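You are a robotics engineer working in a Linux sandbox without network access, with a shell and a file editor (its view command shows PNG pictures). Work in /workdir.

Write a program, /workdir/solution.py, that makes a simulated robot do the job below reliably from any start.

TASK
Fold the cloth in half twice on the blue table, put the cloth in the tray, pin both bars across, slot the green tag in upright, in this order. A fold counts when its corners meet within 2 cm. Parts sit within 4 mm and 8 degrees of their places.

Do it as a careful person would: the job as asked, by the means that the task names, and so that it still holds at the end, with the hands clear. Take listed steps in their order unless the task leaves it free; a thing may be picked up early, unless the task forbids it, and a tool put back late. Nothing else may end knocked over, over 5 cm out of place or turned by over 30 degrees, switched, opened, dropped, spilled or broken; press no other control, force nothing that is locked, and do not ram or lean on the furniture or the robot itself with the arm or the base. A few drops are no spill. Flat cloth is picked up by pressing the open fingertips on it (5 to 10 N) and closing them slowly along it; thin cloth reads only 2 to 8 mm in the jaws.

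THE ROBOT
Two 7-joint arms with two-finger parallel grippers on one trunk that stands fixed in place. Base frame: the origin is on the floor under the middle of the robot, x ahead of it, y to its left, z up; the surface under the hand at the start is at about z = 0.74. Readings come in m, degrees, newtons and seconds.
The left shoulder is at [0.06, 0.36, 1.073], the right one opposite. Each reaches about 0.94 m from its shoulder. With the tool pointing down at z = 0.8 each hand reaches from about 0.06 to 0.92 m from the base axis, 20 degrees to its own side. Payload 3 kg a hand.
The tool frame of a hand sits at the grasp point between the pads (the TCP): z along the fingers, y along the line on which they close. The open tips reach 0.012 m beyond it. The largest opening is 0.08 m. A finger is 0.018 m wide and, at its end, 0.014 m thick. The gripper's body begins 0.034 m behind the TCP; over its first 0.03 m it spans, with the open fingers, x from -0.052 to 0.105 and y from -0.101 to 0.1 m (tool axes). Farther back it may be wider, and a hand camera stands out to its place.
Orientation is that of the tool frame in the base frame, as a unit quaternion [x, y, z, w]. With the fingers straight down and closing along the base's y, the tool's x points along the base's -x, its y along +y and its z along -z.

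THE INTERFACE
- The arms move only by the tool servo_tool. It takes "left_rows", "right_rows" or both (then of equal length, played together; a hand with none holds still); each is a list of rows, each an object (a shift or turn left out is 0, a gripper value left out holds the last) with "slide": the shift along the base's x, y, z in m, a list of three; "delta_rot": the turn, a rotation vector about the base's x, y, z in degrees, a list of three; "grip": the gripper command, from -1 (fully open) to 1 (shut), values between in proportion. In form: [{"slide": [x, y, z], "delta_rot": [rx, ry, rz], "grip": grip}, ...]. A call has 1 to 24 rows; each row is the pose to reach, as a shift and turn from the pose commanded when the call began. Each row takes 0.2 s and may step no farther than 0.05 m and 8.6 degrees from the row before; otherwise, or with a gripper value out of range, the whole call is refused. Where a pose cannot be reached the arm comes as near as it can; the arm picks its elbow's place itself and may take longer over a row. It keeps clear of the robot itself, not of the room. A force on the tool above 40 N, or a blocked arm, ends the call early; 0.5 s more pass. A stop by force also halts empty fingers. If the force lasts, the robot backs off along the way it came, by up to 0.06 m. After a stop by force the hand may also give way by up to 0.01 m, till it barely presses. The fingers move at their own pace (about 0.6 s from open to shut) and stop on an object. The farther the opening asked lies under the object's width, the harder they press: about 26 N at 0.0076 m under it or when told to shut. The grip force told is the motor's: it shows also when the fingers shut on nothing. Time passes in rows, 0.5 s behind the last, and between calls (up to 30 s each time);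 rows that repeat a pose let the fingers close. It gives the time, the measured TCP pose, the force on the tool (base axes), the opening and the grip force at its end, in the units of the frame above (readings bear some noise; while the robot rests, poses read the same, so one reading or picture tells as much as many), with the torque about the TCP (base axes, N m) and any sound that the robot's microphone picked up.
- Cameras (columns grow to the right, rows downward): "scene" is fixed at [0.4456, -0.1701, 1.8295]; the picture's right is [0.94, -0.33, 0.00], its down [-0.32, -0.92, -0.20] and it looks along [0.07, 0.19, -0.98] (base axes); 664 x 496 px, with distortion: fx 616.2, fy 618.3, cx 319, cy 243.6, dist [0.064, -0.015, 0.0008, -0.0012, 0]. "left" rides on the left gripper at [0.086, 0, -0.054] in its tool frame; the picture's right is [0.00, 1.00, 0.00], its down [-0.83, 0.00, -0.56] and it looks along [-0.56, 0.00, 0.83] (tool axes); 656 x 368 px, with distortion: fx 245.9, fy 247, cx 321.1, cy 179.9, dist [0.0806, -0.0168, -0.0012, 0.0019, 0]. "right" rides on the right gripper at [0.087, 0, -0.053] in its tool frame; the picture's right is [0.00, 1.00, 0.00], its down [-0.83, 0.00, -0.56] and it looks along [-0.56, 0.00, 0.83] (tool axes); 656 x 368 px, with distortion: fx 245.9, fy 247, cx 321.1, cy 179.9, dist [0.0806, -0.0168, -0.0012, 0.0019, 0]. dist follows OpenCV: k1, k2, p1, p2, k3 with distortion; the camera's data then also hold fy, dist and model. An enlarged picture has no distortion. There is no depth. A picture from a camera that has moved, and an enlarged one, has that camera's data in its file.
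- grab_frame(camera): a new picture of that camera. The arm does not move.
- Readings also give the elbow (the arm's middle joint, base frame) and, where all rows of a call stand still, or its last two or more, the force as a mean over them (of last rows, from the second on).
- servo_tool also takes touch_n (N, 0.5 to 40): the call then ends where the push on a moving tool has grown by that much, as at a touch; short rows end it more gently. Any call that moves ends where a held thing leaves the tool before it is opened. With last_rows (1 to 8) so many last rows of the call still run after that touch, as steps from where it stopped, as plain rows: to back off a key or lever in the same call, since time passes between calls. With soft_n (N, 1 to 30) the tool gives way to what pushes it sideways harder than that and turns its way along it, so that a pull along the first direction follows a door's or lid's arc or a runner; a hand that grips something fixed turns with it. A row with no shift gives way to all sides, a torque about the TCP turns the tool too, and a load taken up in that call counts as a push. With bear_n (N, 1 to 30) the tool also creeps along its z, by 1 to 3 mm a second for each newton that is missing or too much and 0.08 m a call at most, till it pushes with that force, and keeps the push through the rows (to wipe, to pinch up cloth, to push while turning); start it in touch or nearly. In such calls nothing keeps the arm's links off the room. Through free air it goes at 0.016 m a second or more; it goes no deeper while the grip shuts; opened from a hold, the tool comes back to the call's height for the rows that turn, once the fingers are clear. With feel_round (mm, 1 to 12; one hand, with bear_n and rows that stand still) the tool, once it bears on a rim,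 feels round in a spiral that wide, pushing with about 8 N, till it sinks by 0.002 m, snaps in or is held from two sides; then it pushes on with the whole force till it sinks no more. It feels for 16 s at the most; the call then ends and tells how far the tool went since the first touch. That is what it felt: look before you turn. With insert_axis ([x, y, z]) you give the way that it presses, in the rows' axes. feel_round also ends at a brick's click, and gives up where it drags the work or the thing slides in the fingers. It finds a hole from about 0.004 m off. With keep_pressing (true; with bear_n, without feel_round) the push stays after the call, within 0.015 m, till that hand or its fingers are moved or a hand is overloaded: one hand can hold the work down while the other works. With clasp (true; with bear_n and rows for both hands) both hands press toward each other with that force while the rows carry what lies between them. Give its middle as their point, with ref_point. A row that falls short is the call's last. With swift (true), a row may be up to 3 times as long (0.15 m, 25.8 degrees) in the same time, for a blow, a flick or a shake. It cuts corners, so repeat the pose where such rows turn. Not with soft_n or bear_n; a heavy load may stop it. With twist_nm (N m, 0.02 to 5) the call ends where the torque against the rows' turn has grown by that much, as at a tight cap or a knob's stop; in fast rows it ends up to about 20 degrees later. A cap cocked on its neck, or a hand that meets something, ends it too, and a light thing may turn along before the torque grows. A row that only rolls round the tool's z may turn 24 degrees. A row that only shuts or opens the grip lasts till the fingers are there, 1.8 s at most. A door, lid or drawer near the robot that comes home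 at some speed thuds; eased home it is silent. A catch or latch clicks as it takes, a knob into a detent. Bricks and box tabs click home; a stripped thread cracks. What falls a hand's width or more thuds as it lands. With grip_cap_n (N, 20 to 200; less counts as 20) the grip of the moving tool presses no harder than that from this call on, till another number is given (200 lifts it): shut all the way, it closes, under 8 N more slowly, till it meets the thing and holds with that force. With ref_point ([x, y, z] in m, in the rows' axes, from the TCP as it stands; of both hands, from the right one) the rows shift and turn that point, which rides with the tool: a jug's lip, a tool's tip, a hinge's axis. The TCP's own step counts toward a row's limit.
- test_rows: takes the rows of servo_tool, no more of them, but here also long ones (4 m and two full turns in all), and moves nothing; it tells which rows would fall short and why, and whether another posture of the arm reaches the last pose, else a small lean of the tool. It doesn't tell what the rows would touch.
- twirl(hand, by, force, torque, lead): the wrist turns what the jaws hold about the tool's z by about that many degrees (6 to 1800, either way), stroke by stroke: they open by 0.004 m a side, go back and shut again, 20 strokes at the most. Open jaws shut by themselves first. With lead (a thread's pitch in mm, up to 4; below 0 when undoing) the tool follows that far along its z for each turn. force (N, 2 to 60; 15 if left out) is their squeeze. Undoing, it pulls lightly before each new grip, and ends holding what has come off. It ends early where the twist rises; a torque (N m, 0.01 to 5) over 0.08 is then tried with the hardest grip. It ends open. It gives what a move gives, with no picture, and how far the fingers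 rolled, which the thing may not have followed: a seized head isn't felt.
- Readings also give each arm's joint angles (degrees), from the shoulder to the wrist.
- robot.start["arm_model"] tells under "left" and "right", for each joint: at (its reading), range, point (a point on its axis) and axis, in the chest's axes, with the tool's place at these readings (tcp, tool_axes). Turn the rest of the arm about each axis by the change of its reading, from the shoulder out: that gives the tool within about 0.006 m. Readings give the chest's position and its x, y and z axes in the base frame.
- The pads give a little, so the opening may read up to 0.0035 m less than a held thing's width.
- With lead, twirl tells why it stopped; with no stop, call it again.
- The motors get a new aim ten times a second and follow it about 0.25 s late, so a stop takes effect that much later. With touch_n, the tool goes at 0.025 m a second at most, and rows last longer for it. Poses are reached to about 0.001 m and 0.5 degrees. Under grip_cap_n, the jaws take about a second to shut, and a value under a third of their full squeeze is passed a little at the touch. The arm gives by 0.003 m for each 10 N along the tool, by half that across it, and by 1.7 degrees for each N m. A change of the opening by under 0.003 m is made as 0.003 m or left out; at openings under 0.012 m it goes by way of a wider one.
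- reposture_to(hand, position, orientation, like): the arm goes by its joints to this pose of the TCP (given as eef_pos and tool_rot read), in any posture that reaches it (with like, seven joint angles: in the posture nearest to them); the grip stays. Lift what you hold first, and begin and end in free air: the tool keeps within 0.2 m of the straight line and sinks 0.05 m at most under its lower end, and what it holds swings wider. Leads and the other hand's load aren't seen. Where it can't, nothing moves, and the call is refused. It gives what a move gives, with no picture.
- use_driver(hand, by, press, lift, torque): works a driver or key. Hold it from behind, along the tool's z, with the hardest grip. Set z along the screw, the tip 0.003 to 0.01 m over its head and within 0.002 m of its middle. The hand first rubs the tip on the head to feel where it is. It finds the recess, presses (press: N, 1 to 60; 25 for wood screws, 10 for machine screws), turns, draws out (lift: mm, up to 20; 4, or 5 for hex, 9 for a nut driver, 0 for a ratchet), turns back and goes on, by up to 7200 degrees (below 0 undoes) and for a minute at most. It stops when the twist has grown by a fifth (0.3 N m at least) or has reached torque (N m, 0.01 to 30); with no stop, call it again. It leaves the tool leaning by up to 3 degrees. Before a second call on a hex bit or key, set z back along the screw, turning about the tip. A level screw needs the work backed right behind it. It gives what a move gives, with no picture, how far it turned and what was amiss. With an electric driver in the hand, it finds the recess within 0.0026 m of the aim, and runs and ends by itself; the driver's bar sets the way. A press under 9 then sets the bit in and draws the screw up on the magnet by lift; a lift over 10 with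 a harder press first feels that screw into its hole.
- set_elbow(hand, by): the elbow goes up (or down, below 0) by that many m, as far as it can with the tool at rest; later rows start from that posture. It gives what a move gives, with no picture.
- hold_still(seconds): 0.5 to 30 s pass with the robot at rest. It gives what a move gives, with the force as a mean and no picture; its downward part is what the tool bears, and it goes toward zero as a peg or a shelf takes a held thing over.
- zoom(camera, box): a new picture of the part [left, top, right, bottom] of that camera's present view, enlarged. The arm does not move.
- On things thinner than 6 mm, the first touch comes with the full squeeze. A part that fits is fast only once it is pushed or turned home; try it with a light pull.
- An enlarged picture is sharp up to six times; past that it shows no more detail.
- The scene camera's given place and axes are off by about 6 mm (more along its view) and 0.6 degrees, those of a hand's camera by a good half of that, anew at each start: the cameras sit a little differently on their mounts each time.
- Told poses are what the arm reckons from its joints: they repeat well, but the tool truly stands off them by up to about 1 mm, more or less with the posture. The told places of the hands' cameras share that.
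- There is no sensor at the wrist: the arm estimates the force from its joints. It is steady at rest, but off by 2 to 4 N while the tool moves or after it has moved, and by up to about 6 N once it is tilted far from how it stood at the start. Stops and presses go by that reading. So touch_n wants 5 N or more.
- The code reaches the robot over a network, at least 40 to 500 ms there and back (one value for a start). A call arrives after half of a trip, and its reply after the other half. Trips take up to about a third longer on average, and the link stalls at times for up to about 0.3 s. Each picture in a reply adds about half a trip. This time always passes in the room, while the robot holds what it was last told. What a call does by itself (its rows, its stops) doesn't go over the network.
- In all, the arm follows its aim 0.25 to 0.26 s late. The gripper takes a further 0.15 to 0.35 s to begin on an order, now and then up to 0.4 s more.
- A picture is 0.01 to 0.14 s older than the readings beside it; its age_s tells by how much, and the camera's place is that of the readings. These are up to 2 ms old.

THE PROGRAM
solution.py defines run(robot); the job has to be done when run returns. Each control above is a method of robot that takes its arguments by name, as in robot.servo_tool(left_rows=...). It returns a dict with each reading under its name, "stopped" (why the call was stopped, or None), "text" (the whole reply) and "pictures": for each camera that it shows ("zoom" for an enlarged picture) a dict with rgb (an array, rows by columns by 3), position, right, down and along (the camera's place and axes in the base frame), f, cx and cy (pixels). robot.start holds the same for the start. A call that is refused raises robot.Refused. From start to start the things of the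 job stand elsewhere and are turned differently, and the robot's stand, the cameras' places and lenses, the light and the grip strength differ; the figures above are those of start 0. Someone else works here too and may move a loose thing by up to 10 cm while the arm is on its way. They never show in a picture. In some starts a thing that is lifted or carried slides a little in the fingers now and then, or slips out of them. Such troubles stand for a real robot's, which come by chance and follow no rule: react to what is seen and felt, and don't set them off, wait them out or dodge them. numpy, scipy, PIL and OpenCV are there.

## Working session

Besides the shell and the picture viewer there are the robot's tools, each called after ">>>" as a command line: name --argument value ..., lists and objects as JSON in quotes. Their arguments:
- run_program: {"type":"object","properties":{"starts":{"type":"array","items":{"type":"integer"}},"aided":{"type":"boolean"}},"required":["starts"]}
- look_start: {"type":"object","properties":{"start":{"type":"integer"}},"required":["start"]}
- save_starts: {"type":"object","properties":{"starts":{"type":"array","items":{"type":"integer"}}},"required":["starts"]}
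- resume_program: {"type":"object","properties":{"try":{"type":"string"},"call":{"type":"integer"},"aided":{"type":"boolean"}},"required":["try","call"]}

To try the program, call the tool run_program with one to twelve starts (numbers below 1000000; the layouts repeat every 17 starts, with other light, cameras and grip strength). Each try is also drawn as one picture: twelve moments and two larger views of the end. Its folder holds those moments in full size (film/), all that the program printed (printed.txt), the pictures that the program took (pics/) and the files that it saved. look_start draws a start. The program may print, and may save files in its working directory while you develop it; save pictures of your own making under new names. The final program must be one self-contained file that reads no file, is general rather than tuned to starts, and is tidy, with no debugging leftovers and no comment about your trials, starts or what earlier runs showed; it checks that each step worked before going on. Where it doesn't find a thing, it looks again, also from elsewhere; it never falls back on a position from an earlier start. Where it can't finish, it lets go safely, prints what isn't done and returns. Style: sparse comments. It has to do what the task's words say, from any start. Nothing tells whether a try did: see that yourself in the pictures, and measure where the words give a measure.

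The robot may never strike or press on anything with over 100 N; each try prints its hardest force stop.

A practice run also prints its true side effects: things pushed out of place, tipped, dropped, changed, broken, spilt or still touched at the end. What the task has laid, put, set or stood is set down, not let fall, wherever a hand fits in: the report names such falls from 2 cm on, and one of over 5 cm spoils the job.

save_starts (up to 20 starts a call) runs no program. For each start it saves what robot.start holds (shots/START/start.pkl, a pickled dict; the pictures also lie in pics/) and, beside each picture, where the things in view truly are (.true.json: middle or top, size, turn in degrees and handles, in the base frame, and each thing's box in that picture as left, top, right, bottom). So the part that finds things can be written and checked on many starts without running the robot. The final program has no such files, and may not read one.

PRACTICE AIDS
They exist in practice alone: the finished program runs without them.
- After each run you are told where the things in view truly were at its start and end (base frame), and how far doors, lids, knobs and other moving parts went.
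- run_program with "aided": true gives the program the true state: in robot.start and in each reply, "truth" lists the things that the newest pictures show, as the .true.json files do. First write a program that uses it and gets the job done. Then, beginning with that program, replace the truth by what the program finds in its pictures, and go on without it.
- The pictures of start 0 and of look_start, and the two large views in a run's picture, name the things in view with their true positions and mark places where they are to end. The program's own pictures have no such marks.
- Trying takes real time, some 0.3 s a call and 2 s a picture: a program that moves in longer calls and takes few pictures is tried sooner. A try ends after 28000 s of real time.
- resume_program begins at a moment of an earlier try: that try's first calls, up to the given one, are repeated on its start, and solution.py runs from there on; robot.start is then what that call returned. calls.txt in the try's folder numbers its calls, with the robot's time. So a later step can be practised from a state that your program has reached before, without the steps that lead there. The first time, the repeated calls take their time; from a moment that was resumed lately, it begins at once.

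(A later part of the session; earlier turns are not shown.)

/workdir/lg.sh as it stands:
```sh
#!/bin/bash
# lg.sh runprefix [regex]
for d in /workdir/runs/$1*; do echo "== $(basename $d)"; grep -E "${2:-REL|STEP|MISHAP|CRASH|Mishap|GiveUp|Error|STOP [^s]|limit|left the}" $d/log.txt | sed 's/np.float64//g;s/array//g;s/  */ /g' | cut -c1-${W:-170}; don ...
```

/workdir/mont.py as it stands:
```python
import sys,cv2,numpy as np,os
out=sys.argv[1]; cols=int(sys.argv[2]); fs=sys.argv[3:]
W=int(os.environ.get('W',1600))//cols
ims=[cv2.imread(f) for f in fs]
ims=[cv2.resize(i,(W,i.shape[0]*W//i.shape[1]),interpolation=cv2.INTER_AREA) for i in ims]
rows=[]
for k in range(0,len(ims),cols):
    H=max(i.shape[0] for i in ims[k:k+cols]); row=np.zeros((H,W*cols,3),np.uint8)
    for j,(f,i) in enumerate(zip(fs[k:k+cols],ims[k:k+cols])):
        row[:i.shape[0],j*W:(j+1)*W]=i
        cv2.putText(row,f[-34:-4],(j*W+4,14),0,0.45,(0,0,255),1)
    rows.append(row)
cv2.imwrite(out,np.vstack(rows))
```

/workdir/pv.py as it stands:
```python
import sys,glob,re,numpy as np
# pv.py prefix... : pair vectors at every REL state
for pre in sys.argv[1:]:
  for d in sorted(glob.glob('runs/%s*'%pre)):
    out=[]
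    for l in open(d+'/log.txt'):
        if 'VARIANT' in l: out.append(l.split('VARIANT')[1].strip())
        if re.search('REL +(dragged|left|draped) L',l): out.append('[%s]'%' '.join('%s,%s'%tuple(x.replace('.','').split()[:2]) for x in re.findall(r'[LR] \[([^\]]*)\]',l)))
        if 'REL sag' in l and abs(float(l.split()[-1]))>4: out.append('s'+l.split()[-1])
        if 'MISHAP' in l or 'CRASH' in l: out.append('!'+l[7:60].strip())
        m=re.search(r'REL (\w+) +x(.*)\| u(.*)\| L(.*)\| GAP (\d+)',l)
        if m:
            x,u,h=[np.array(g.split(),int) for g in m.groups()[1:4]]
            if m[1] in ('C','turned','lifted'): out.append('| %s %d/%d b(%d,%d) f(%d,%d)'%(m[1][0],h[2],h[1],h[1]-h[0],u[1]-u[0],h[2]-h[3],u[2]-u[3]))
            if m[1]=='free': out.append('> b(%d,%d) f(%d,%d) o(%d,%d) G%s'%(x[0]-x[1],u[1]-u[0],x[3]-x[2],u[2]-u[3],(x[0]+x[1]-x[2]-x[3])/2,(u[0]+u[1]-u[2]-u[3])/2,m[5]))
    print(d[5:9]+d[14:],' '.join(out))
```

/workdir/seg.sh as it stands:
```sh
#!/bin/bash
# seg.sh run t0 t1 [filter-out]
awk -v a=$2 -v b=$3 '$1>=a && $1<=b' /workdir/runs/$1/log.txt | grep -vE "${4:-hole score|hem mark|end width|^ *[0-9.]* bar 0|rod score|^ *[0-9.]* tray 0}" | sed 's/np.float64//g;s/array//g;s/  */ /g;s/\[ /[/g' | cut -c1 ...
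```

>>> run_program --starts '[25,19,34,37,38,40,41,45]' --aided true

```text
start 25: the program ran to its end; ended at 248 s after 130 calls; force stops 0; side effects: none; picture: runs/113_start25/film.png
truly, at the start (base frame, m): cloth middle [0.508, -0.187, 0.741], its own corners [[0.381, 0.005, 0.741], [0.367, -0.355, 0.742], [0.626, -0.373, 0.741], [0.64, -0.014, 0.741]], 100% lying open; blue table top [0.649, 0.265, 0.74], turned -90.0 degrees; tray top [0.545, 0.165, 0.744], turned -90.0 degrees; keeper bar middle [0.807, -0.222, 0.748], turned -88.0 degrees; keeper bar middle [0.74, -0.225, 0.748], turned -100.0 degrees; green tag middle [0.705, -0.02, 0.78], turned -90.0 degrees; tray middle [0.539, 0.165, 0.767], turned -90.0 degrees; binding roll middle [0.46, 0.365, 0.756], turned 90.0 degrees; swatch pad middle [0.6, 0.365, 0.752], turned -180.0 degrees; leaflet middle [0.843, 0.275, 0.873], turned -90.0 degrees; red tag middle [0.765, -0.02, 0.78], turned -90.0 degrees; brown mailer right inner wall middle [0.52, 0.464, 0.741], turned to 0.0 degrees (shut 90.0, open 0.0)
truly, at the end (base frame, m): cloth middle [0.459, -0.182, 0.754], its own corners [[0.534, -0.188, 0.744], [0.52, -0.141, 0.743], [0.527, -0.149, 0.741], [0.484, -0.093, 0.741]], 22% lying open; blue table top [0.649, 0.265, 0.74], turned -90.0 degrees; tray top [0.545, 0.165, 0.744], turned -90.0 degrees; keeper bar middle [0.807, -0.222, 0.748], turned -88.0 degrees; keeper bar middle [0.43, -0.177, 0.758], turned 178.0 degrees; green tag middle [0.705, -0.02, 0.78], turned -90.0 degrees; brown mailer right wall top middle [0.52, 0.495, 0.741], turned to 0.0 degrees (shut 90.0, open 0.0); brown mailer right outer wall middle [0.52, 0.528, 0.741], turned to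 0.0 degrees (shut 90.0, open 0.0); brown mailer right inner wall middle [0.52, 0.464, 0.741], turned to 0.0 degrees (shut 90.0, open 0.0); binding roll middle [0.46, 0.365, 0.756], turned 90.0 degrees; brown mailer right back ear middle [0.612, 0.532, 0.741], turned to 0.0 degrees (shut 90.0, open 0.0); swatch pad middle [0.6, 0.365, 0.752], turned -180.0 degrees
truly, parts that move: brown mailer right inner wall turns from 90 (shut) to 0 (open) degrees: 0 at the start, 0 to 0 on the way, 0 at the end; brown mailer right front ear turns from 90 (shut) to 0 (open) degrees: -0 at the start, -0 to -0 on the way, -0 at the end; brown mailer right wall top turns from 90 (shut) to 0 (open) degrees: 0 at the start, 0 to 0 on the way, 0 at the end; brown mailer right outer wall turns from 90 (shut) to 0 (open) degrees: 0 at the start, 0 to 0 on the way, 0 at the end; brown mailer right back ear turns from 90 (shut) to 0 (open) degrees: 0 at the start, 0 to 0 on the way, 0 at the end; brown mailer back wall turns from 90 (shut) to 0 (open) degrees: -0 at the start, -0 to -0 on the way, -0 at the end

start 19: the program ran to its end; ended at 269 s after 142 calls; force stops 0; side effects: none; picture: runs/113_start19/film.png
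truly, at the start (base frame, m): cloth middle [0.58, -0.229, 0.741], its own corners [[0.445, -0.042, 0.741], [0.446, -0.402, 0.742], [0.706, -0.411, 0.741], [0.705, -0.051, 0.741]], 100% lying open; blue table top [0.699, 0.215, 0.74], turned -90.0 degrees; tray top [0.595, 0.115, 0.744], turned -90.0 degrees; keeper bar middle [0.741, -0.248, 0.748], turned -88.0 degrees; keeper bar middle [0.829, -0.295, 0.748], turned 100.0 degrees; green tag middle [0.755, -0.07, 0.78], turned -90.0 degrees; tray middle [0.589, 0.115, 0.767], turned -90.0 degrees; binding roll middle [0.51, 0.315, 0.756], turned 90.0 degrees; swatch pad middle [0.65, 0.315, 0.752], turned -180.0 degrees
truly, at the end (base frame, m): cloth middle [0.512, -0.238, 0.749], its own corners [[0.579, -0.223, 0.741], [0.582, -0.317, 0.741], [0.584, -0.321, 0.743], [0.554, -0.139, 0.741]], 27% lying open; blue table top [0.699, 0.215, 0.74], turned -90.0 degrees; tray top [0.595, 0.115, 0.744], turned -90.0 degrees; keeper bar middle [0.473, -0.219, 0.752], turned 178.0 degrees; keeper bar middle [0.829, -0.295, 0.748], turned 100.0 degrees; green tag middle [0.755, -0.07, 0.78], turned -90.0 degrees; brown mailer right front ear middle [0.478, 0.482, 0.741], turned to -0.0 degrees (shut 90.0, open 0.0); brown mailer front wall middle [0.477, 0.61, 0.741], turned to 0.0 degrees (shut 90.0, open 0.0); brown mailer right outer wall middle [0.57, 0.478, 0.741], turned to 0.0 degrees (shut 90.0, open 0.0); brown mailer right wall top middle [0.57, 0.445, 0.741], turned to 0.0 degrees (shut 90.0, open 0.0); brown mailer right inner wall middle [0.57, 0.414, 0.741], turned to 0.0 degrees (shut 90.0, open 0.0); brown mailer middle [0.57, 0.61, 0.741], turned -90.0 degrees; binding roll middle [0.51, 0.315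, 0.756], turned 90.0 degrees; brown mailer left front ear middle [0.478, 0.739, 0.741], turned to -0.0 degrees (shut 90.0, open 0.0); brown mailer right back ear middle [0.662, 0.482, 0.741], turned to 0.0 degrees (shut 90.0, open 0.0); brown mailer back wall middle [0.663, 0.61, 0.741], turned to -0.0 degrees (shut 90.0, open 0.0)
truly, parts that move: brown mailer right front ear turns from 90 (shut) to 0 (open) degrees: -0 at the start, -0 to -0 on the way, -0 at the end; brown mailer front wall turns from 90 (shut) to 0 (open) degrees: 0 at the start, 0 to 0 on the way, 0 at the end; brown mailer right outer wall turns from 90 (shut) to 0 (open) degrees: 0 at the start, 0 to 0 on the way, 0 at the end; brown mailer right wall top turns from 90 (shut) to 0 (open) degrees: 0 at the start, 0 to 0 on the way, 0 at the end; brown mailer right inner wall turns from 90 (shut) to 0 (open) degrees: 0 at the start, 0 to 0 on the way, 0 at the end; brown mailer left front ear turns from 90 (shut) to 0 (open) degrees: -0 at the start, -0 to -0 on the way, -0 at the end; brown mailer right back ear turns from 90 (shut) to 0 (open) degrees: 0 at the start, 0 to 0 on the way, 0 at the end; brown mailer back wall turns from 90 (shut) to 0 (open) degrees: -0 at the start, -0 to -0 on the way, -0 at the end

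start 34: the program ran to its end; ended at 211 s after 121 calls; force stops 0; side effects: ks bar is still touched; ticking is still touched; picture: runs/113_start34/film.png
truly, at the start (base frame, m): cloth middle [0.53, -0.129, 0.741], its own corners [[0.395, 0.058, 0.741], [0.396, -0.302, 0.742], [0.656, -0.311, 0.741], [0.655, 0.049, 0.741]], 100% lying open; blue table top [0.649, 0.315, 0.74], turned -90.0 degrees; tray top [0.545, 0.215, 0.744], turned -90.0 degrees; keeper bar middle [0.703, -0.179, 0.748], turned -86.0 degrees; keeper bar middle [0.805, -0.166, 0.748], turned -99.0 degrees; green tag middle [0.705, 0.03, 0.78], turned -90.0 degrees; tray middle [0.539, 0.215, 0.767], turned -90.0 degrees; binding roll middle [0.46, 0.415, 0.756], turned 90.0 degrees; swatch pad middle [0.6, 0.415, 0.752], turned -180.0 degrees; red tag middle [0.765, 0.03, 0.78], turned -90.0 degrees; leaflet middle [0.843, 0.325, 0.873], turned -90.0 degrees; brown mailer right inner wall middle [0.52, 0.514, 0.741], turned to 0.0 degrees (shut 90.0, open 0.0)
truly, at the end (base frame, m): cloth middle [0.502, -0.111, 0.838], its own corners [[0.493, -0.044, 0.78], [0.488, -0.064, 0.741], [0.494, -0.058, 0.741], [0.489, -0.05, 0.791]], 10% lying open; blue table top [0.649, 0.315, 0.74], turned -90.0 degrees; tray top [0.545, 0.215, 0.744], turned -90.0 degrees; keeper bar middle [0.498, -0.137, 0.907], turned -90.0 degrees; keeper bar middle [0.805, -0.166, 0.748], turned -99.0 degrees; green tag middle [0.705, 0.03, 0.78], turned -90.0 degrees; red tag middle [0.765, 0.03, 0.78], turned -90.0 degrees; tray middle [0.539, 0.215, 0.767], turned -90.0 degrees; label roll middle [0.89, -0.205, 0.76], turned 90.0 degrees; label roll middle [0.89, -0.055,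 0.76], turned 90.0 degrees; label roll middle [0.898, -0.28, 0.76], turned 90.0 degrees; label roll middle [0.898, -0.13, 0.76], turned 90.0 degrees
truly, parts that move: brown mailer right inner wall turns from 90 (shut) to 0 (open) degrees: 0 at the start, 0 to 0 on the way, 0 at the end; brown mailer right front ear turns from 90 (shut) to 0 (open) degrees: -0 at the start, -0 to -0 on the way, -0 at the end; brown mailer right wall top turns from 90 (shut) to 0 (open) degrees: 0 at the start, 0 to 0 on the way, 0 at the end; brown mailer right outer wall turns from 90 (shut) to 0 (open) degrees: 0 at the start, 0 to 0 on the way, 0 at the end; brown mailer right back ear turns from 90 (shut) to 0 (open) degrees: 0 at the start, 0 to 0 on the way, 0 at the end; brown mailer back wall turns from 90 (shut) to 0 (open) degrees: -0 at the start, -0 to -0 on the way, -0 at the end

start 37: the program ran to its end; ended at 332 s after 176 calls; force stops 0; side effects: ks bar is still touched; picture: runs/113_start37/film.png
truly, at the start (base frame, m): cloth middle [0.554, -0.097, 0.741], its own corners [[0.432, 0.098, 0.741], [0.408, -0.261, 0.742], [0.667, -0.287, 0.741], [0.691, 0.072, 0.741]], 100% lying open; blue table top [0.699, 0.365, 0.74], turned -90.0 degrees; tray top [0.595, 0.265, 0.744], turned -90.0 degrees; keeper bar middle [0.845, -0.051, 0.748], turned 90.0 degrees; keeper bar middle [0.786, -0.096, 0.748], turned -88.0 degrees; green tag middle [0.755, 0.08, 0.78], turned -90.0 degrees; tray middle [0.589, 0.265, 0.767], turned -90.0 degrees; binding roll middle [0.51, 0.465, 0.756], turned 90.0 degrees; swatch pad middle [0.65, 0.465, 0.752], turned -180.0 degrees; red tag middle [0.815, 0.08, 0.78], turned -90.0 degrees; brown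 mailer right inner wall middle [0.57, 0.563, 0.741], turned to 0.0 degrees (shut 90.0, open 0.0); label roll middle [0.94, -0.155, 0.76], turned 90.0 degrees; label roll middle [0.948, -0.23, 0.76], turned 90.0 degrees; label roll middle [0.948, -0.08, 0.76], turned 90.0 degrees; brown mailer right wall top middle [0.57, 0.595, 0.741], turned to 0.0 degrees (shut 90.0, open 0.0)
truly, at the end (base frame, m): cloth middle [0.61, 0.262, 0.75], its own corners [[0.52, 0.324, 0.747], [0.528, 0.312, 0.746], [0.531, 0.33, 0.745], [0.521, 0.325, 0.749]], 27% lying open; blue table top [0.699, 0.365, 0.74], turned -90.0 degrees; tray top [0.595, 0.265, 0.744], turned -90.0 degrees; keeper bar middle [0.845, -0.051, 0.748], turned 90.0 degrees; keeper bar middle [0.626, 0.023, 0.784], turned -90.0 degrees; green tag middle [0.755, 0.08, 0.78], turned -90.0 degrees; red tag middle [0.815, 0.08, 0.78], turned -90.0 degrees; binding roll middle [0.51, 0.465, 0.756], turned 90.0 degrees; label roll middle [0.94, -0.005, 0.76], turned 90.0 degrees; label roll middle [0.948, -0.08, 0.76], turned 90.0 degrees; label roll middle [0.94, -0.155, 0.76], turned 90.0 degrees; tray middle [0.589, 0.265, 0.767], turned -90.0 degrees; label roll middle [0.948, -0.23, 0.76], turned 90.0 degrees; swatch pad middle [0.65, 0.465, 0.752], turned -180.0 degrees
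truly, parts that move: brown mailer right inner wall turns from 90 (shut) to 0 (open) degrees: 0 at the start, 0 to 0 on the way, 0 at the end; brown mailer right wall top turns from 90 (shut) to 0 (open) degrees: 0 at the start, 0 to 0 on the way, 0 at the end; brown mailer right front ear turns from 90 (shut) to 0 (open) degrees: -0 at the start, -0 to -0 on the way, -0 at the end; brown mailer right outer wall turns from 90 (shut) to 0 (open) degrees: 0 at the start, 0 to 0 on the way, 0 at the end; brown mailer front wall turns from 90 (shut) to 0 (open) degrees: 0 at the start, 0 to 0 on the way, 0 at the end; brown mailer right back ear turns from 90 (shut) to 0 (open) degrees: 0 at the start, 0 to 0 on the way, 0 at the end

start 38: the program ran to its end; ended at 380 s after 209 calls; force stops 0; side effects: ks bar is still touched; picture: runs/113_start38/film.png
truly, at the start (base frame, m): cloth middle [0.523, -0.036, 0.741], its own corners [[0.398, 0.158, 0.741], [0.38, -0.202, 0.742], [0.639, -0.224, 0.741], [0.657, 0.135, 0.741]], 100% lying open; blue table top [0.649, 0.415, 0.74], turned -90.0 degrees; tray top [0.545, 0.315, 0.744], turned -90.0 degrees; keeper bar middle [0.705, -0.045, 0.748], turned -92.0 degrees; keeper bar middle [0.76, -0.064, 0.748], turned -92.0 degrees; green tag middle [0.705, 0.13, 0.78], turned -90.0 degrees; tray middle [0.539, 0.315, 0.767], turned -90.0 degrees; binding roll middle [0.46, 0.515, 0.756], turned 90.0 degrees; swatch pad middle [0.6, 0.515, 0.752], turned -180.0 degrees; leaflet middle [0.843, 0.425, 0.873], turned -90.0 degrees; brown mailer right inner wall middle [0.52, 0.614, 0.741], turned to 0.0 degrees (shut 90.0, open 0.0); brown mailer right wall top middle [0.52, 0.645, 0.741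], turned to 0.0 degrees (shut 90.0, open 0.0); red tag middle [0.765, 0.13, 0.78], turned -90.0 degrees; brown mailer right outer wall middle [0.52, 0.678, 0.741], turned to 0.0 degrees (shut 90.0, open 0.0); brown mailer right back ear middle [0.611, 0.682, 0.741], turned to 0.0 degrees (shut 90.0, open 0.0); brown mailer right front ear middle [0.428, 0.682, 0.741], turned to -0.0 degrees (shut 90.0, open 0.0)
truly, at the end (base frame, m): cloth middle [0.537, 0.314, 0.754], its own corners [[0.465, 0.387, 0.748], [0.474, 0.38, 0.746], [0.477, 0.381, 0.745], [0.473, 0.375, 0.75]], 22% lying open; blue table top [0.649, 0.415, 0.74], turned -90.0 degrees; tray top [0.545, 0.315, 0.744], turned -90.0 degrees; keeper bar middle [0.566, 0.071, 0.783], turned -90.0 degrees; keeper bar middle [0.76, -0.064, 0.748], turned -92.0 degrees; green tag middle [0.705, 0.13, 0.78], turned -90.0 degrees; red tag middle [0.765, 0.13, 0.78], turned -90.0 degrees; binding roll middle [0.46, 0.515, 0.756], turned 90.0 degrees; label roll middle [0.89, 0.045, 0.76], turned 90.0 degrees; tray middle [0.539, 0.315, 0.767], turned -90.0 degrees; label roll middle [0.898, -0.03, 0.76], turned 90.0 degrees; label roll middle [0.89, -0.105, 0.76], turned 90.0 degrees; brown mailer right inner wall middle [0.52, 0.614, 0.741], turned to 0.0 degrees (shut 90.0, open 0.0); swatch pad middle [0.6, 0.515, 0.752], turned -180.0 degrees; brown mailer right wall top middle [0.52, 0.645, 0.741], turned to 0.0 degrees (shut 90.0, open 0.0); brown mailer right front ear middle [0.428, 0.682, 0.741], turned to -0.0 degrees (shut 90.0, open 0.0)
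truly, parts that move: brown mailer right inner wall turns from 90 (shut) to 0 (open) degrees: 0 at the start, 0 to 0 on the way, 0 at the end; brown mailer right wall top turns from 90 (shut) to 0 (open) degrees: 0 at the start, 0 to 0 on the way, 0 at the end; brown mailer right outer wall turns from 90 (shut) to 0 (open) degrees: 0 at the start, 0 to 0 on the way, 0 at the end; brown mailer right back ear turns from 90 (shut) to 0 (open) degrees: 0 at the start, 0 to 0 on the way, 0 at the end; brown mailer right front ear turns from 90 (shut) to 0 (open) degrees: -0 at the start, -0 to -0 on the way, -0 at the end; brown mailer front wall turns from 90 (shut) to 0 (open) degrees: 0 at the start, 0 to 0 on the way, 0 at the end

start 40: the program ran to its end; ended at 249 s after 121 calls; force stops 0; side effects: ks bar is still touched; ticking is still touched; picture: runs/113_start40/film.png
truly, at the start (base frame, m): cloth middle [0.506, -0.116, 0.741], its own corners [[0.37, 0.07, 0.741], [0.373, -0.29, 0.742], [0.633, -0.297, 0.741], [0.63, 0.062, 0.741]], 100% lying open; blue table top [0.649, 0.315, 0.74], turned -90.0 degrees; tray top [0.545, 0.215, 0.744], turned -90.0 degrees; keeper bar middle [0.694, -0.161, 0.748], turned -91.0 degrees; keeper bar middle [0.815, -0.199, 0.748], turned -94.0 degrees; green tag middle [0.705, 0.03, 0.78], turned -90.0 degrees; tray middle [0.539, 0.215, 0.767], turned -90.0 degrees; red tag middle [0.765, 0.03, 0.78], turned -90.0 degrees; binding roll middle [0.46, 0.415, 0.756], turned 90.0 degrees; swatch pad middle [0.6, 0.415, 0.752], turned -180.0 degrees; leaflet middle [0.843, 0.325, 0.873], turned -90.0 degrees
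truly, at the end (base frame, m): cloth middle [0.501, -0.107, 0.839], its own corners [[0.483, -0.041, 0.78], [0.491, -0.057, 0.741], [0.496, -0.052, 0.741], [0.482, -0.047, 0.79]], 10% lying open; blue table top [0.649, 0.315, 0.74], turned -90.0 degrees; tray top [0.545, 0.215, 0.744], turned -90.0 degrees; keeper bar middle [0.497, -0.133, 0.908], turned -90.0 degrees; keeper bar middle [0.815, -0.199, 0.748], turned -94.0 degrees; green tag middle [0.705, 0.03, 0.78], turned -90.0 degrees; red tag middle [0.765, 0.03, 0.78], turned -90.0 degrees; tray middle [0.539, 0.215, 0.767], turned -90.0 degrees; label roll middle [0.89, -0.205, 0.76], turned 90.0 degrees; label roll middle [0.89, -0.055, 0.76], turned 90.0 degrees; label roll middle [0.898, -0.28, 0.76], turned 90.0 degrees; label roll middle [0.898, -0.13, 0.76], turned 90.0 degrees
truly, parts that move: brown mailer right front ear turns from 90 (shut) to 0 (open) degrees: -0 at the start, -0 to -0 on the way, -0 at the end; brown mailer right inner wall turns from 90 (shut) to 0 (open) degrees: 0 at the start, 0 to 0 on the way, 0 at the end; brown mailer right wall top turns from 90 (shut) to 0 (open) degrees: 0 at the start, 0 to 0 on the way, 0 at the end; brown mailer right outer wall turns from 90 (shut) to 0 (open) degrees: 0 at the start, 0 to 0 on the way, 0 at the end; brown mailer front wall turns from 90 (shut) to 0 (open) degrees: 0 at the start, 0 to 0 on the way, 0 at the end; brown mailer right back ear turns from 90 (shut) to 0 (open) degrees: 0 at the start, 0 to 0 on the way, 0 at the end; brown mailer back wall turns from 90 (shut) to 0 (open) degrees: -0 at the start, -0 to -0 on the way, -0 at the end

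start 41: the program ran to its end; ended at 409 s after 208 calls; force stops 0; side effects: ks bar is still touched; picture: runs/113_start41/film.png
truly, at the start (base frame, m): cloth middle [0.512, -0.065, 0.741], its own corners [[0.366, 0.113, 0.741], [0.389, -0.246, 0.742], [0.649, -0.238, 0.741], [0.626, 0.12, 0.741]], 100% lying open; blue table top [0.649, 0.365, 0.74], turned -90.0 degrees; tray top [0.545, 0.265, 0.744], turned -90.0 degrees; keeper bar middle [0.821, -0.1, 0.748], turned -89.0 degrees; keeper bar middle [0.696, -0.148, 0.748], turned -88.0 degrees; green tag middle [0.705, 0.08, 0.78], turned -90.0 degrees; tray middle [0.539, 0.265, 0.767], turned -90.0 degrees; swatch pad middle [0.6, 0.465, 0.752], turned -180.0 degrees; red tag middle [0.765, 0.08, 0.78], turned -90.0 degrees; leaflet middle [0.843, 0.375, 0.873], turned -90.0 degrees; binding roll middle [0.46, 0.465, 0.756], turned 90.0 degrees; label roll middle [0.898, -0.23, 0.76], turned 90.0 degrees; label roll middle [0.89, -0.155, 0.76], turned 90.0 degrees; brown mailer right inner wall middle [0.52, 0.564, 0.741], turned to 0.0 degrees (shut 90.0, open 0.0); label roll middle [0.898, -0.08, 0.76], turned 90.0 degrees
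truly, at the end (base frame, m): cloth middle [0.538, 0.255, 0.754], its own corners [[0.463, 0.324, 0.748], [0.472, 0.316, 0.747], [0.472, 0.311, 0.745], [0.479, 0.322, 0.75]], 22% lying open; blue table top [0.649, 0.365, 0.74], turned -90.0 degrees; tray top [0.545, 0.265, 0.744], turned -90.0 degrees; keeper bar middle [0.821, -0.1, 0.748], turned -89.0 degrees; keeper bar middle [0.563, 0.017, 0.785], turned -90.0 degrees; green tag middle [0.705, 0.08, 0.78], turned -90.0 degrees; red tag middle [0.765, 0.08, 0.78], turned -90.0 degrees; binding roll middle [0.46, 0.465, 0.756], turned 90.0 degrees; brown mailer right inner wall middle [0.52, 0.564, 0.741], turned to 0.0 degrees (shut 90.0, open 0.0); brown mailer right front ear middle [0.428, 0.632, 0.741], turned to -0.0 degrees (shut 90.0, open 0.0); label roll middle [0.89, -0.005, 0.76], turned 90.0 degrees; tray middle [0.539, 0.265, 0.767], turned -90.0 degrees; brown mailer right wall top middle [0.52, 0.595, 0.741], turned to 0.0 degrees (shut 90.0, open 0.0); label roll middle [0.898, -0.08, 0.76], turned 90.0 degrees; label roll middle [0.89, -0.155, 0.76], turned 90.0 degrees; brown mailer right outer wall middle [0.52, 0.628, 0.741], turned to 0.0 degrees (shut 90.0, open 0.0)
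truly, parts that move: brown mailer right inner wall turns from 90 (shut) to 0 (open) degrees: 0 at the start, 0 to 0 on the way, 0 at the end; brown mailer right wall top turns from 90 (shut) to 0 (open) degrees: 0 at the start, 0 to 0 on the way, 0 at the end; brown mailer right outer wall turns from 90 (shut) to 0 (open) degrees: 0 at the start, 0 to 0 on the way, 0 at the end; brown mailer right back ear turns from 90 (shut) to 0 (open) degrees: 0 at the start, 0 to 0 on the way, 0 at the end; brown mailer front wall turns from 90 (shut) to 0 (open) degrees: 0 at the start, 0 to 0 on the way, 0 at the end; brown mailer right front ear turns from 90 (shut) to 0 (open) degrees: -0 at the start, -0 to -0 on the way, -0 at the end

start 45: the program ran to its end; ended at 176 s after 97 calls; force stops 0; side effects: none; picture: runs/113_start45/film.png
truly, at the start (base frame, m): cloth middle [0.546, -0.108, 0.741], its own corners [[0.408, 0.076, 0.741], [0.415, -0.284, 0.742], [0.675, -0.287, 0.741], [0.668, 0.072, 0.741]], 100% lying open; blue table top [0.699, 0.365, 0.74], turned -90.0 degrees; tray top [0.595, 0.265, 0.744], turned -90.0 degrees; keeper bar middle [0.747, -0.086, 0.748], turned -95.0 degrees; keeper bar middle [0.883, -0.171, 0.748], turned 90.0 degrees; green tag middle [0.755, 0.08, 0.78], turned -90.0 degrees; tray middle [0.589, 0.265, 0.767], turned -90.0 degrees; binding roll middle [0.51, 0.465, 0.756], turned 90.0 degrees; swatch pad middle [0.65, 0.465, 0.752], turned -180.0 degrees; red tag middle [0.815, 0.08, 0.78], turned -90.0 degrees; brown mailer right inner wall middle [0.57, 0.563, 0.741], turned to 0.0 degrees (shut 90.0, open 0.0); label roll middle [0.948, -0.23, 0.76], turned 90.0 degrees; leaflet middle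 [0.893, 0.375, 0.873], turned -90.0 degrees; label roll middle [0.94, -0.155, 0.76], turned 90.0 degrees; brown mailer right wall top middle [0.57, 0.595, 0.741], turned to 0.0 degrees (shut 90.0, open 0.0)
truly, at the end (base frame, m): cloth middle [0.632, -0.079, 0.742], its own corners [[0.714, 0.095, 0.741], [0.69, -0.253, 0.741], [0.688, -0.254, 0.742], [0.681, 0.098, 0.743]], 53% lying open; tray top [0.595, 0.265, 0.744], turned -90.0 degrees; keeper bar middle [0.451, -0.065, 0.748], turned -179.0 degrees; keeper bar middle [0.883, -0.171, 0.748], turned 90.0 degrees; green tag middle [0.755, 0.08, 0.78], turned -90.0 degrees; tray middle [0.589, 0.265, 0.767], turned -90.0 degrees; red tag middle [0.815, 0.08, 0.78], turned -90.0 degrees; label roll middle [0.94, -0.005, 0.76], turned 90.0 degrees; label roll middle [0.94, -0.155, 0.76], turned 90.0 degrees; label roll middle [0.948, -0.23, 0.76], turned 90.0 degrees; label roll middle [0.948, -0.08, 0.76], turned 90.0 degrees; binding roll middle [0.51, 0.465, 0.756], turned 90.0 degrees; leaflet middle [0.893, 0.375, 0.873], turned -90.0 degrees
truly, parts that move: brown mailer right inner wall turns from 90 (shut) to 0 (open) degrees: 0 at the start, 0 to 0 on the way, 0 at the end; brown mailer right wall top turns from 90 (shut) to 0 (open) degrees: 0 at the start, 0 to 0 on the way, 0 at the end; brown mailer right front ear turns from 90 (shut) to 0 (open) degrees: -0 at the start, -0 to -0 on the way, -0 at the end; brown mailer right outer wall turns from 90 (shut) to 0 (open) degrees: 0 at the start, 0 to 0 on the way, 0 at the end; brown mailer right back ear turns from 90 (shut) to 0 (open) degrees: 0 at the start, 0 to 0 on the way, 0 at the end
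```

```bash
cd /workdir; python3 pv.py 113 | sed 's/| t [0-9/]* b([-0-9,]*) f([-0-9,]*) //g'
```

```text
113_19 {'tilt': 0, 'n': 5} [-2,5 -5,2] !MISHAP lay_out_rod the fingers met something above th [2,8 -2,3] !MISHAP lift_strip out of reach !CRASH    self.drape_over_rod() |     ~~~~~~~~~~~~~~~~
113_25 {'tilt': 12, 'n': 5} [-3,4 -6,3] [1,8 -1,3] !MISHAP lift_strip out of reach !CRASH    self.drape_over_rod() |     ~~~~~~~~~~~~~~~~
113_34 {'tilt': 12, 'n': 5} [-3,5 -4,3] [2,8 -2,6] | C 193/136 b(12,6) f(-3,-2) !CRASH elf.lay(TABLE) |     ~~~~~~~~^^^^^^^ |   File "
113_37 {'tilt': 0, 'n': 5} [-3,5 -7,5] [2,7 -3,5] s9.5 | C 194/137 b(11,-2) f(-3,-12) > b(6,-1) f(4,-14) o(-6,4) G15 | C 194/140 b(7,-2) f(-2,-15) > b(2,-2) f(2,-18) o(-7,5) G18 > b(1,-1) f(3,-18) o(-9,3) G18
113_38 {'tilt': 0, 'n': 5} [-2,3 -7,3] [1,6 -1,2] s12.0 | C 192/135 b(9,10) f(-1,-2) > b(5,10) f(5,-5) o(-7,0) G13 | C 194/138 b(15,5) f(-4,10) > b(11,7) f(5,-2) o(-10,-6) G19 s11.5 | C 194/136 b(12,10) f(-4,9) > b(8,12) f(3,-1) o(-7,0) G14 > b(8,12) f(3,-1) o(-6,0) G15
113_40 {'tilt': 12, 'n': 5} [-4,6 -4,2] [2,7 -3,4] s-4.5 | C 193/137 b(10,8) f(-2,-3) !CRASH elf.lay(TABLE) |     ~~~~~~~~^^^^^^^ |   File "
113_41 {'tilt': 0, 'n': 5} [0,4 -5,2] [1,9 -2,4] | C 191/135 b(12,6) f(-2,-4) > b(7,5) f(5,-6) o(-8,3) G15 | C 192/136 b(19,0) f(-10,17) > b(16,3) f(8,0) o(6,10) G20 | C 193/138 b(18,1) f(-9,17) > b(16,2) f(0,5) o(-2,9) G17 > b(16,2) f(0,5) o(-1,9) G16
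113_45 {'tilt': 12, 'n': 5} [-3,6 -3,4] !MISHAP lift_strip stopped in row 4 (right hand): the !MISHAP lift_strip the cloth is not in both hands !MISHAP lift_strip the cloth is not in both hands !MISHAP lift_strip the cloth is not in both hands !CRASH  |                                          ~~~
```

```bash
cd /workdir; grep -B4 -A1 "STOP out of reach" runs/113_start19/log.txt runs/113_start25/log.txt | sed 's/runs.113_//;s/.log.txt//;s/  */ /g' | cut -c1-330; W=110 ./seg.sh 113_start45 105 180 | sed 's/J\[[^]]*\]//g;s/F\[[^]]*\]//g' | head -40; grep -h -B7 CRASH runs/113_start34/log.txt | cut -c1-140
```

```text
start19- 187.8 hole score 0.5
start19- 187.8 in hand [ 1.75 -0.25 0. ]
start19- 187.8 HELD keeper bar [86.3 0.7 -7.3] yaw 0.3 tilt 0 [0.74, 0.756]
start19- 190.0 mv r [ 384.4 -216.7 785. ] w21.5 F[ 0 1 -2] J[ -41 23 51 155 -114 22 118] 
start19: 192.0 mv r [ 384.9 -216.6 854.3] w21.5 F[ 0 0 -3] J[-43 -4 55 164 -78 1 91] STOP out of reach
start19- 192.0 STOP ["right hand out of reach, approached as far as the arm can: row 7 (row 7: the arm would meet the robot's body; short by 0.01 m and 0.0 degrees)"] [[-42.6, -3.6, 54.8, 164.3, -77.6, 0.9, 90.6]]
start19- 196.6 mv r [ 385.5 -216.1 755.7] w21.5 F[ 0 0 -2] J[ -51 40 57 155 -121 36 114] 
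start19- 197.8 mv r [ 385.5 -216.3 755.6] w34.3 F[ 0 0 -1] J[ -51 40 57 155 -121 36 114] 
start19: 199.2 mv r [ 384. -216.2 837.5] w34.3 F[-1 1 -1] J[-74 23 83 162 -99 25 101] STOP out of reach
start19- 199.2 STOP ["right hand out of reach, approached as far as the arm can: row 4 (row 4: the arm would meet the robot's body; short by 0.017 m and 0.0 degrees)"] [[-73.7, 23.2, 83.0, 161.5, -98.8, 24.8, 101.0]]
--
start25- 161.8 in hand [ 0.25 -0.25 0. ]
start25- 161.8 HELD keeper bar [84.3 0.4 -7.6] yaw 0.2 tilt 0 [0.74, 0.756]
start25- 164.0 mv r [ 339.3 -167.6 785.7] w21.6 F[ 1 0 -1] J[ 98 32 -64 166 -48 -23 89] 
start25- 169.7 mv r [ 337.9 -166.3 954.8] w21.6 F[ 0 -1 -4] J[ 40 -5 8 144 155 -32 -111] 
start25: 170.7 mv r [ 350.1 -167.2 959.2] w21.6 F[-1 0 -3] J[ 21 -4 23 141 161 -33 -121] STOP out of reach
start25- 170.7 STOP ['right hand out of reach, approached as far as the arm can: row 2 (row 2: joint 5, 6 at its end (1 is at the shoulder); short by 0.01 m and 1.0 degrees)'] [[20.8, -4.1, 23.3, 140.6, 161.3, -32.7, -120.6]]
--
start25- 180.6 mv r [ 350.1 -166.4 755.8] w21.6 F[1 0 0] J[ 32 28 18 162 48 -28 1] STOP stopped in row 17 (right hand): the force on the tool changed by as much as was 
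start25- 181.8 mv r [ 350.1 -166.4 755.8] w34.4 F[ 1 0 -1] J[ 32 28 18 162 48 -28 1] 
start25- 183.6 mv r [ 350.6 -166.2 880.1] w34.4 F[1 1 0] J[ 33 6 18 146 138 -23 -91] 
start25- 184.4 mv l [ 419.5 503.6 1050.2] w80.1 F[ 0 -1 0] J[-21 -27 -1 149 0 58 -22] 
start25: 186.0 mv r [ 366. -167.1 911. ] w79.8 F[ 1 -1 -2] J[ 15 8 23 135 165 -33 -129] STOP out of reach
start25- 186.0 STOP ['right hand out of reach, approached as far as the arm can: row 2 (row 2: joint 5, 6 at its end (1 is at the shoulder); short by 0.023 m and 6.0 degrees)'] [[15.4, 8.0, 23.3, 134.8, 164.8, -32.6, -128.7]]
 107.8 mv l [629.6 70.1 859.9] w79.9   | r [630.3 -229.8 860. ] w79.9 F[0 -
 107.8 pic 013_l
 107.8 pic 014_r
 107.8 ERR ends [([-62. , -3.3]), ([-63.5, 3.3])]
 107.8 REL strip miss [125.5 9.6] yaw -0.4
 109.4 mv l [567.4 62.8 807.4] w39.9   | r [567.5 -220.6 806.5] w39.6 F[-1 
 111.2 mv l [577.4 62.7 757.5] w39.9   | r [577.7 -220.3 756.6] w39.6 F[-1 
 114.0 mv l [578.4 61.6 760.3] w2.3   | r [577.5 -220.5 756.6] w0.0 F[0 -2 1
 114.0 MISHAP lift_strip stopped in row 4 (right hand): the held thing left the tool; the commanded pose is no
 115.4 mv l [578.5 61.5 759.2] w34.3   
 117.0 mv l [578. 62.1 880.3] w34.3   
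 118.4 mv r [577.5 -220.5 756.6] w34.0   
 120.0 mv r [577. -221. 880.1] w34.0   
 121.4 mv l [578.4 62.3 880.3] w34.3   STOP settle
 123.1 mv l [622.9 70.6 859.9] w79.5   | r [624. -229. 859.4] w79.9 F[1 -1 1
 123.1 pic 015_l
 123.1 pic 016_r
 123.1 ERR ends [([-55.5, -10. ]), ([-62.8, 3.3])]
 123.1 REL strip miss [127.9 11.2] yaw -0.2
 125.0 mv l [569. 63.1 806.5] w39.6   | r [569.8 -217.6 807.8] w39.9 F[0 0 1
 126.8 mv l [578.8 62.8 757.1] w39.6   | r [579.7 -217.5 757. ] w39.9 F[-1 -2
 133.5 mv l [578.8 63. 757.2] w2.3   | r [579.4 -217.3 757. ] w0.0 
 133.5 MISHAP lift_strip the cloth is not in both hands
 134.9 mv l [578.8 63. 757.2] w34.3   
 136.5 mv l [578.9 63.7 879.7] w34.3   
 137.9 mv r [579.9 -218. 757.1] w34.0   
 139.5 mv r [579.3 -218.4 880.8] w34.0   
 141.2 mv l [624.9 72. 860.2] w79.9   | r [626.9 -226.4 859.3] w79.9 F[-1 -1
 141.2 pic 017_l
 141.2 pic 018_r
 141.2 ERR ends [([-54.5, -8.6]), ([-62.8, 2.6])]
 141.2 REL strip miss [130.9 10.5] yaw -1.2
 143.1 mv l [574.6 63.3 807.2] w39.9   | r [570.6 -217.2 807.3] w39.9 F[-1 -1
 144.9 mv l [584.2 62.9 756.5] w39.9   | r [580.3 -217.7 757.4] w39.9 F[-1 -
 151.8 mv l [584.3 63. 756.4] w2.6   | r [580.4 -217.9 757.4] w0.0 F[-1 -1 
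 151.8 MISHAP lift_strip the cloth is not in both hands
 153.4 mv l [584.2 63. 756.4] w33.7   
 155.0 mv l [584.1 62.7 880.8] w33.7   
 156.4 mv r [580.5 -217.9 757.4] w34.0   
 158.0 mv r [580.1 -217.3 879.9] w34.0   
 204.8 REL drag    x  -10   -5  -39  -32 | u  172  177  158  164 | L  123  135  174  174 | GAP 60 top 0.927 p23
 206.4   mv l [488.6 -61.3 918.8] w26.4 F[ 0  1 -1] J[ 27  19  17 120  -2  38 -45] | r [ 488.4 -221.5  915.2] w21.4 F[-2  0  2] J[ 19  -2  -
 206.4   pic 024_lz
 208.6   mv l [485.4 -61.4 918.2] w26.4 F[1 1 0] J[ 27  19  18 120  -2  37 -45] | r [ 485.4 -221.4  914.9] w21.4 F[ 0  0 -2] J[ 19  -2  -2 1
 208.6   pic 025_lz
 211.0   mv l [497.6 -61.4 918.6] w26.2 F[1 0 0] J[ 26  20  18 118  -3  38 -46] | r [ 497.1 -221.6  915.5] w21.4 F[-2  0 -1] J[ 19   0  -2 1
 211.0   pic 026_lz
 211.0 CRASH elf.lay(TABLE) |     ~~~~~~~~^^^^^^^ |   File "solution.py", line 1325, in lay |     self.lay_front_leg(floor) |     ~~~~~~~~~~
```

```bash
cd /workdir; W=1400 python3 mont.py view/b.png 3 $(ls runs/113_start34/0*.png | tail -3) $(ls runs/113_start40/0*.png | tail -3) $(ls runs/113_start45/0*.png | tail -3)
```

```text
(no output)
```

View /workdir/view/b.png

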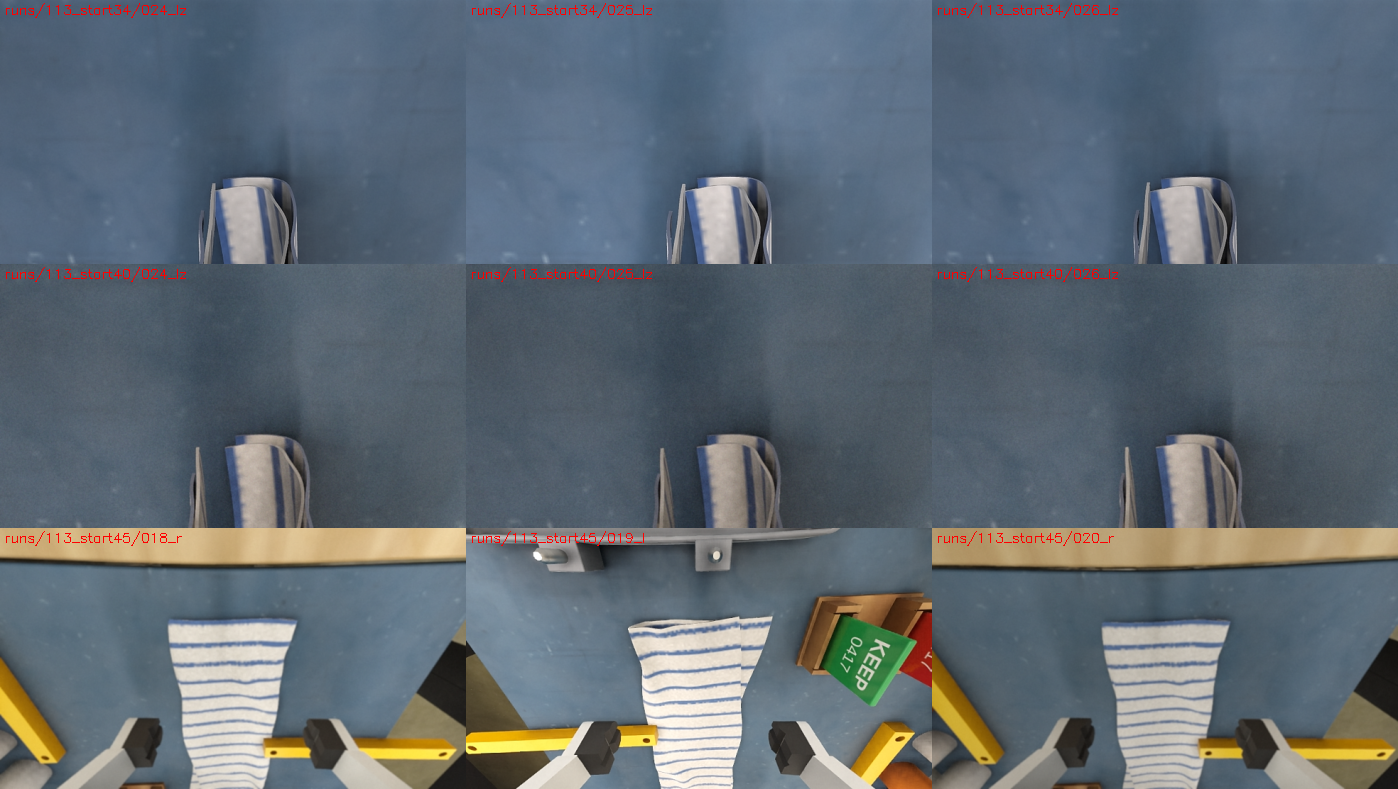

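```bash
cd /workdir; W=105 ./lg.sh 113 "REL (turned|C |hover|free)|REL leg" | grep -v "^==.*\(19\|25\|45\)" | cut -c1-100; W=105 ./lg.sh 109 "REL turned";  W=105 ./lg.sh 11[012] "REL (turned|C )"
```

```text
== 113_start34
 182.0 REL turned x -20 -10 19 24 | u 172 175 166 170 | L 121 133 191 194 | GAP 85 top 1.004 p18
 194.6 REL leg 194.1
 200.1 REL C x -13 -10 14 16 | u 171 177 164 166 | L 124 136 193 196 | GAP 78 top 1.007 p23
== 113_start37
 201.6 REL turned x -24 -21 15 27 | u 173 170 152 166 | L 135 146 202 206 | GAP 88 top 1.0 p18
 219.1 REL leg 197.1
 224.5 REL C x -16 -16 11 12 | u 178 176 165 177 | L 126 137 194 197 | GAP 77 top 1.005 p23
 232.0 REL hover x -19 -14 -13 -8 | u 179 178 164 179 | L 126 137 177 178 | GAP 53 top 0.929 p24
 248.6 REL free x -113 -119 -112 -108 | u 186 185 174 188 | L 24 26 27 29 | GAP 15 top 0.783 p27
 273.4 REL turned x -29 -21 9 9 | u 188 186 180 196 | L 134 142 195 196 | GAP 73 top 0.999 p28
 284.7 REL leg 195.7
 289.8 REL C x -25 -21 10 11 | u 191 189 181 196 | L 133 140 194 196 | GAP 73 top 1.002 p32
 303.4 REL hover x -23 -17 -9 -8 | u 190 189 177 195 | L 134 141 176 176 | GAP 46 top 0.928 p34
 319.0 REL free x -103 -105 -98 -96 | u 199 197 184 202 | L 46 47 48 49 | GAP 18 top 0.8 p37
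 325.7 REL free x -105 -106 -98 -95 | u 387 386 374 392 | L 45 47 48 49 | GAP 18 top 0.774 p38
== 113_start38
 191.7 REL turned x -20 -13 18 23 | u 162 170 158 159 | L 136 146 203 204 | GAP 81 top 0.998 p18
 206.1 REL leg 195.0
 212.0 REL C x -14 -10 21 24 | u 170 180 172 174 | L 126 135 192 193 | GAP 77 top 1.007 p23
 218.9 REL hover x -11 -6 -4 2 | u 170 181 169 174 | L 127 136 175 175 | GAP 50 top 0.928 p24
 233.1 REL free x -114 -119 -112 -107 | u 178 188 180 185 | L 24 27 28 29 | GAP 13 top 0.776 p26
 257.1 REL turned x -23 -17 7 19 | u 181 186 179 170 | L 124 138 195 199 | GAP 87 top 1.001 p27
 267.7 REL leg 195.3
 274.3 REL C x -18 -14 7 11 | u 182 187 182 172 | L 123 138 194 198 | GAP 81 top 1.005 p31
 286.8 REL hover x -14 -11 -18 -10 | u 181 188 179 177 | L 125 139 176 176 | GAP 51 top 0.929 p33
 301.9 REL free x -95 -106 -93 -88 | u 188 195 197 199 | L 44 47 47 49 | GAP 19 top 0.801 p36
 322.3 REL turned x -22 -19 10 17 | u 186 193 185 176 | L 134 148 206 208 | GAP 84 top 1.014 p36
 336.5 REL leg 196.1
 341.3 REL C x -21 -21 -1 6 | u 192 202 198 189 | L 124 136 194 198 | GAP 79 top 1.024 p41
 354.0 REL hover x -18 -18 -17 -11 | u 193 203 195 194 | L 124 136 176 176 | GAP 52 top 0.93 p43
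 368.5 REL free x -96 -104 -94 -91 | u 199 211 204 205 | L 44 46 48 49 | GAP 14 top 0.802 p46
 374.8 REL free x -95 -103 -94 -91 | u 389 401 394 395 | L 44 46 48 49 | GAP 15 top 0.793 p47
== 113_start40
 212.3 REL turned x -20 -7 20 22 | u 170 174 166 170 | L 124 134 192 194 | GAP 82 top 1.002 p18
 228.7 REL leg 195.9
 235.1 REL C x -12 -11 19 21 | u 168 176 164 167 | L 127 137 193 195 | GAP 76 top 1.005 p23
== 113_start41
 211.0 REL turned x -22 -12 17 22 | u 168 172 164 167 | L 125 136 194 196 | GAP 84 top 1.004 p18
 224.2 REL leg 195.0
 231.0 REL C x -13 -10 15 19 | u 168 174 167 171 | L 123 135 191 193 | GAP 77 top 1.01 p22
 238.5 REL hover x -11 -7 -2 3 | u 168 174 164 170 | L 124 136 175 175 | GAP 53 top 0.929 p23
 253.8 REL free x -112 -119 -110 -105 | u 178 183 174 180 | L 23 25 27 28 | GAP 15 top 0.777 p25
 278.6 REL turned x -20 -17 11 25 | u 192 193 186 171 | L 118 136 193 202 | GAP 98 top 1.002 p26
 289.9 REL leg 193.7
 295.1 REL C x -21 -19 3 15 | u 194 194 188 171 | L 117 136 192 202 | GAP 95 top 1.007 p30
 308.7 REL hover x -19 -16 -21 -10 | u 194 193 182 176 | L 119 138 174 174 | GAP 59 top 0.93 p32
 326.9 REL free x -76 -92 -94 -86 | u 199 202 190 190 | L 44 46 47 49 | GAP 20 top 0.801 p35
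 348.6 REL turned x -24 -19 10 21 | u 191 193 187 173 | L 121 138 196 203 | GAP 95 top 1.021 p35
 361.3 REL leg 195.5
 367.4 REL C x -22 -19 3 12 | u 193 194 191 174 | L 120 138 193 202 | GAP 91 top 1.026 p39
 380.7 REL hover x -19 -15 -17 -16 | u 193 194 186 175 | L 120 139 175 176 | GAP 59 top 0.931 p41
 396.8 REL free x -87 -103 -93 -93 | u 199 201 193 188 | L 44 46 47 49 | GAP 17 top 0.801 p44
 403.7 REL free x -86 -102 -93 -93 | u 388 390 382 377 | L 44 46 47 49 | GAP 16 top 0.796 p45
== 109_start24
 197.4 REL turned x -24 -10 19 22 | u 172 174 163 165 | L 124 137 195 198 | GAP 87 top 1.002 p1
== 110_start24
 201.6 REL turned x -23 -12 15 21 | u 192 199 188 188 | L 124 136 194 197 | GAP 85 top 1.002 p1
 220.3 REL C x -21 -18 13 17 | u 194 202 191 193 | L 125 137 193 195 | GAP 80 top 1.006 p5
== 111_start24
 200.2 REL turned x -24 -12 15 20 | u 188 198 189 191 | L 127 137 194 196 | GAP 82 top 1.001 p1
 217.0 REL C x -20 -17 11 14 | u 192 201 193 196 | L 125 136 192 193 | GAP 76 top 1.006 p5
== 112_start24
 194.1 REL turned x -30 -26 16 18 | u 198 197 191 202 | L 122 135 193 195 | GAP 87 top 1.007 p1
 211.9 REL C x -28 -23 12 20 | u 198 198 194 207 | L 121 134 190 192 | GAP 86 top 1.007 p5
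```

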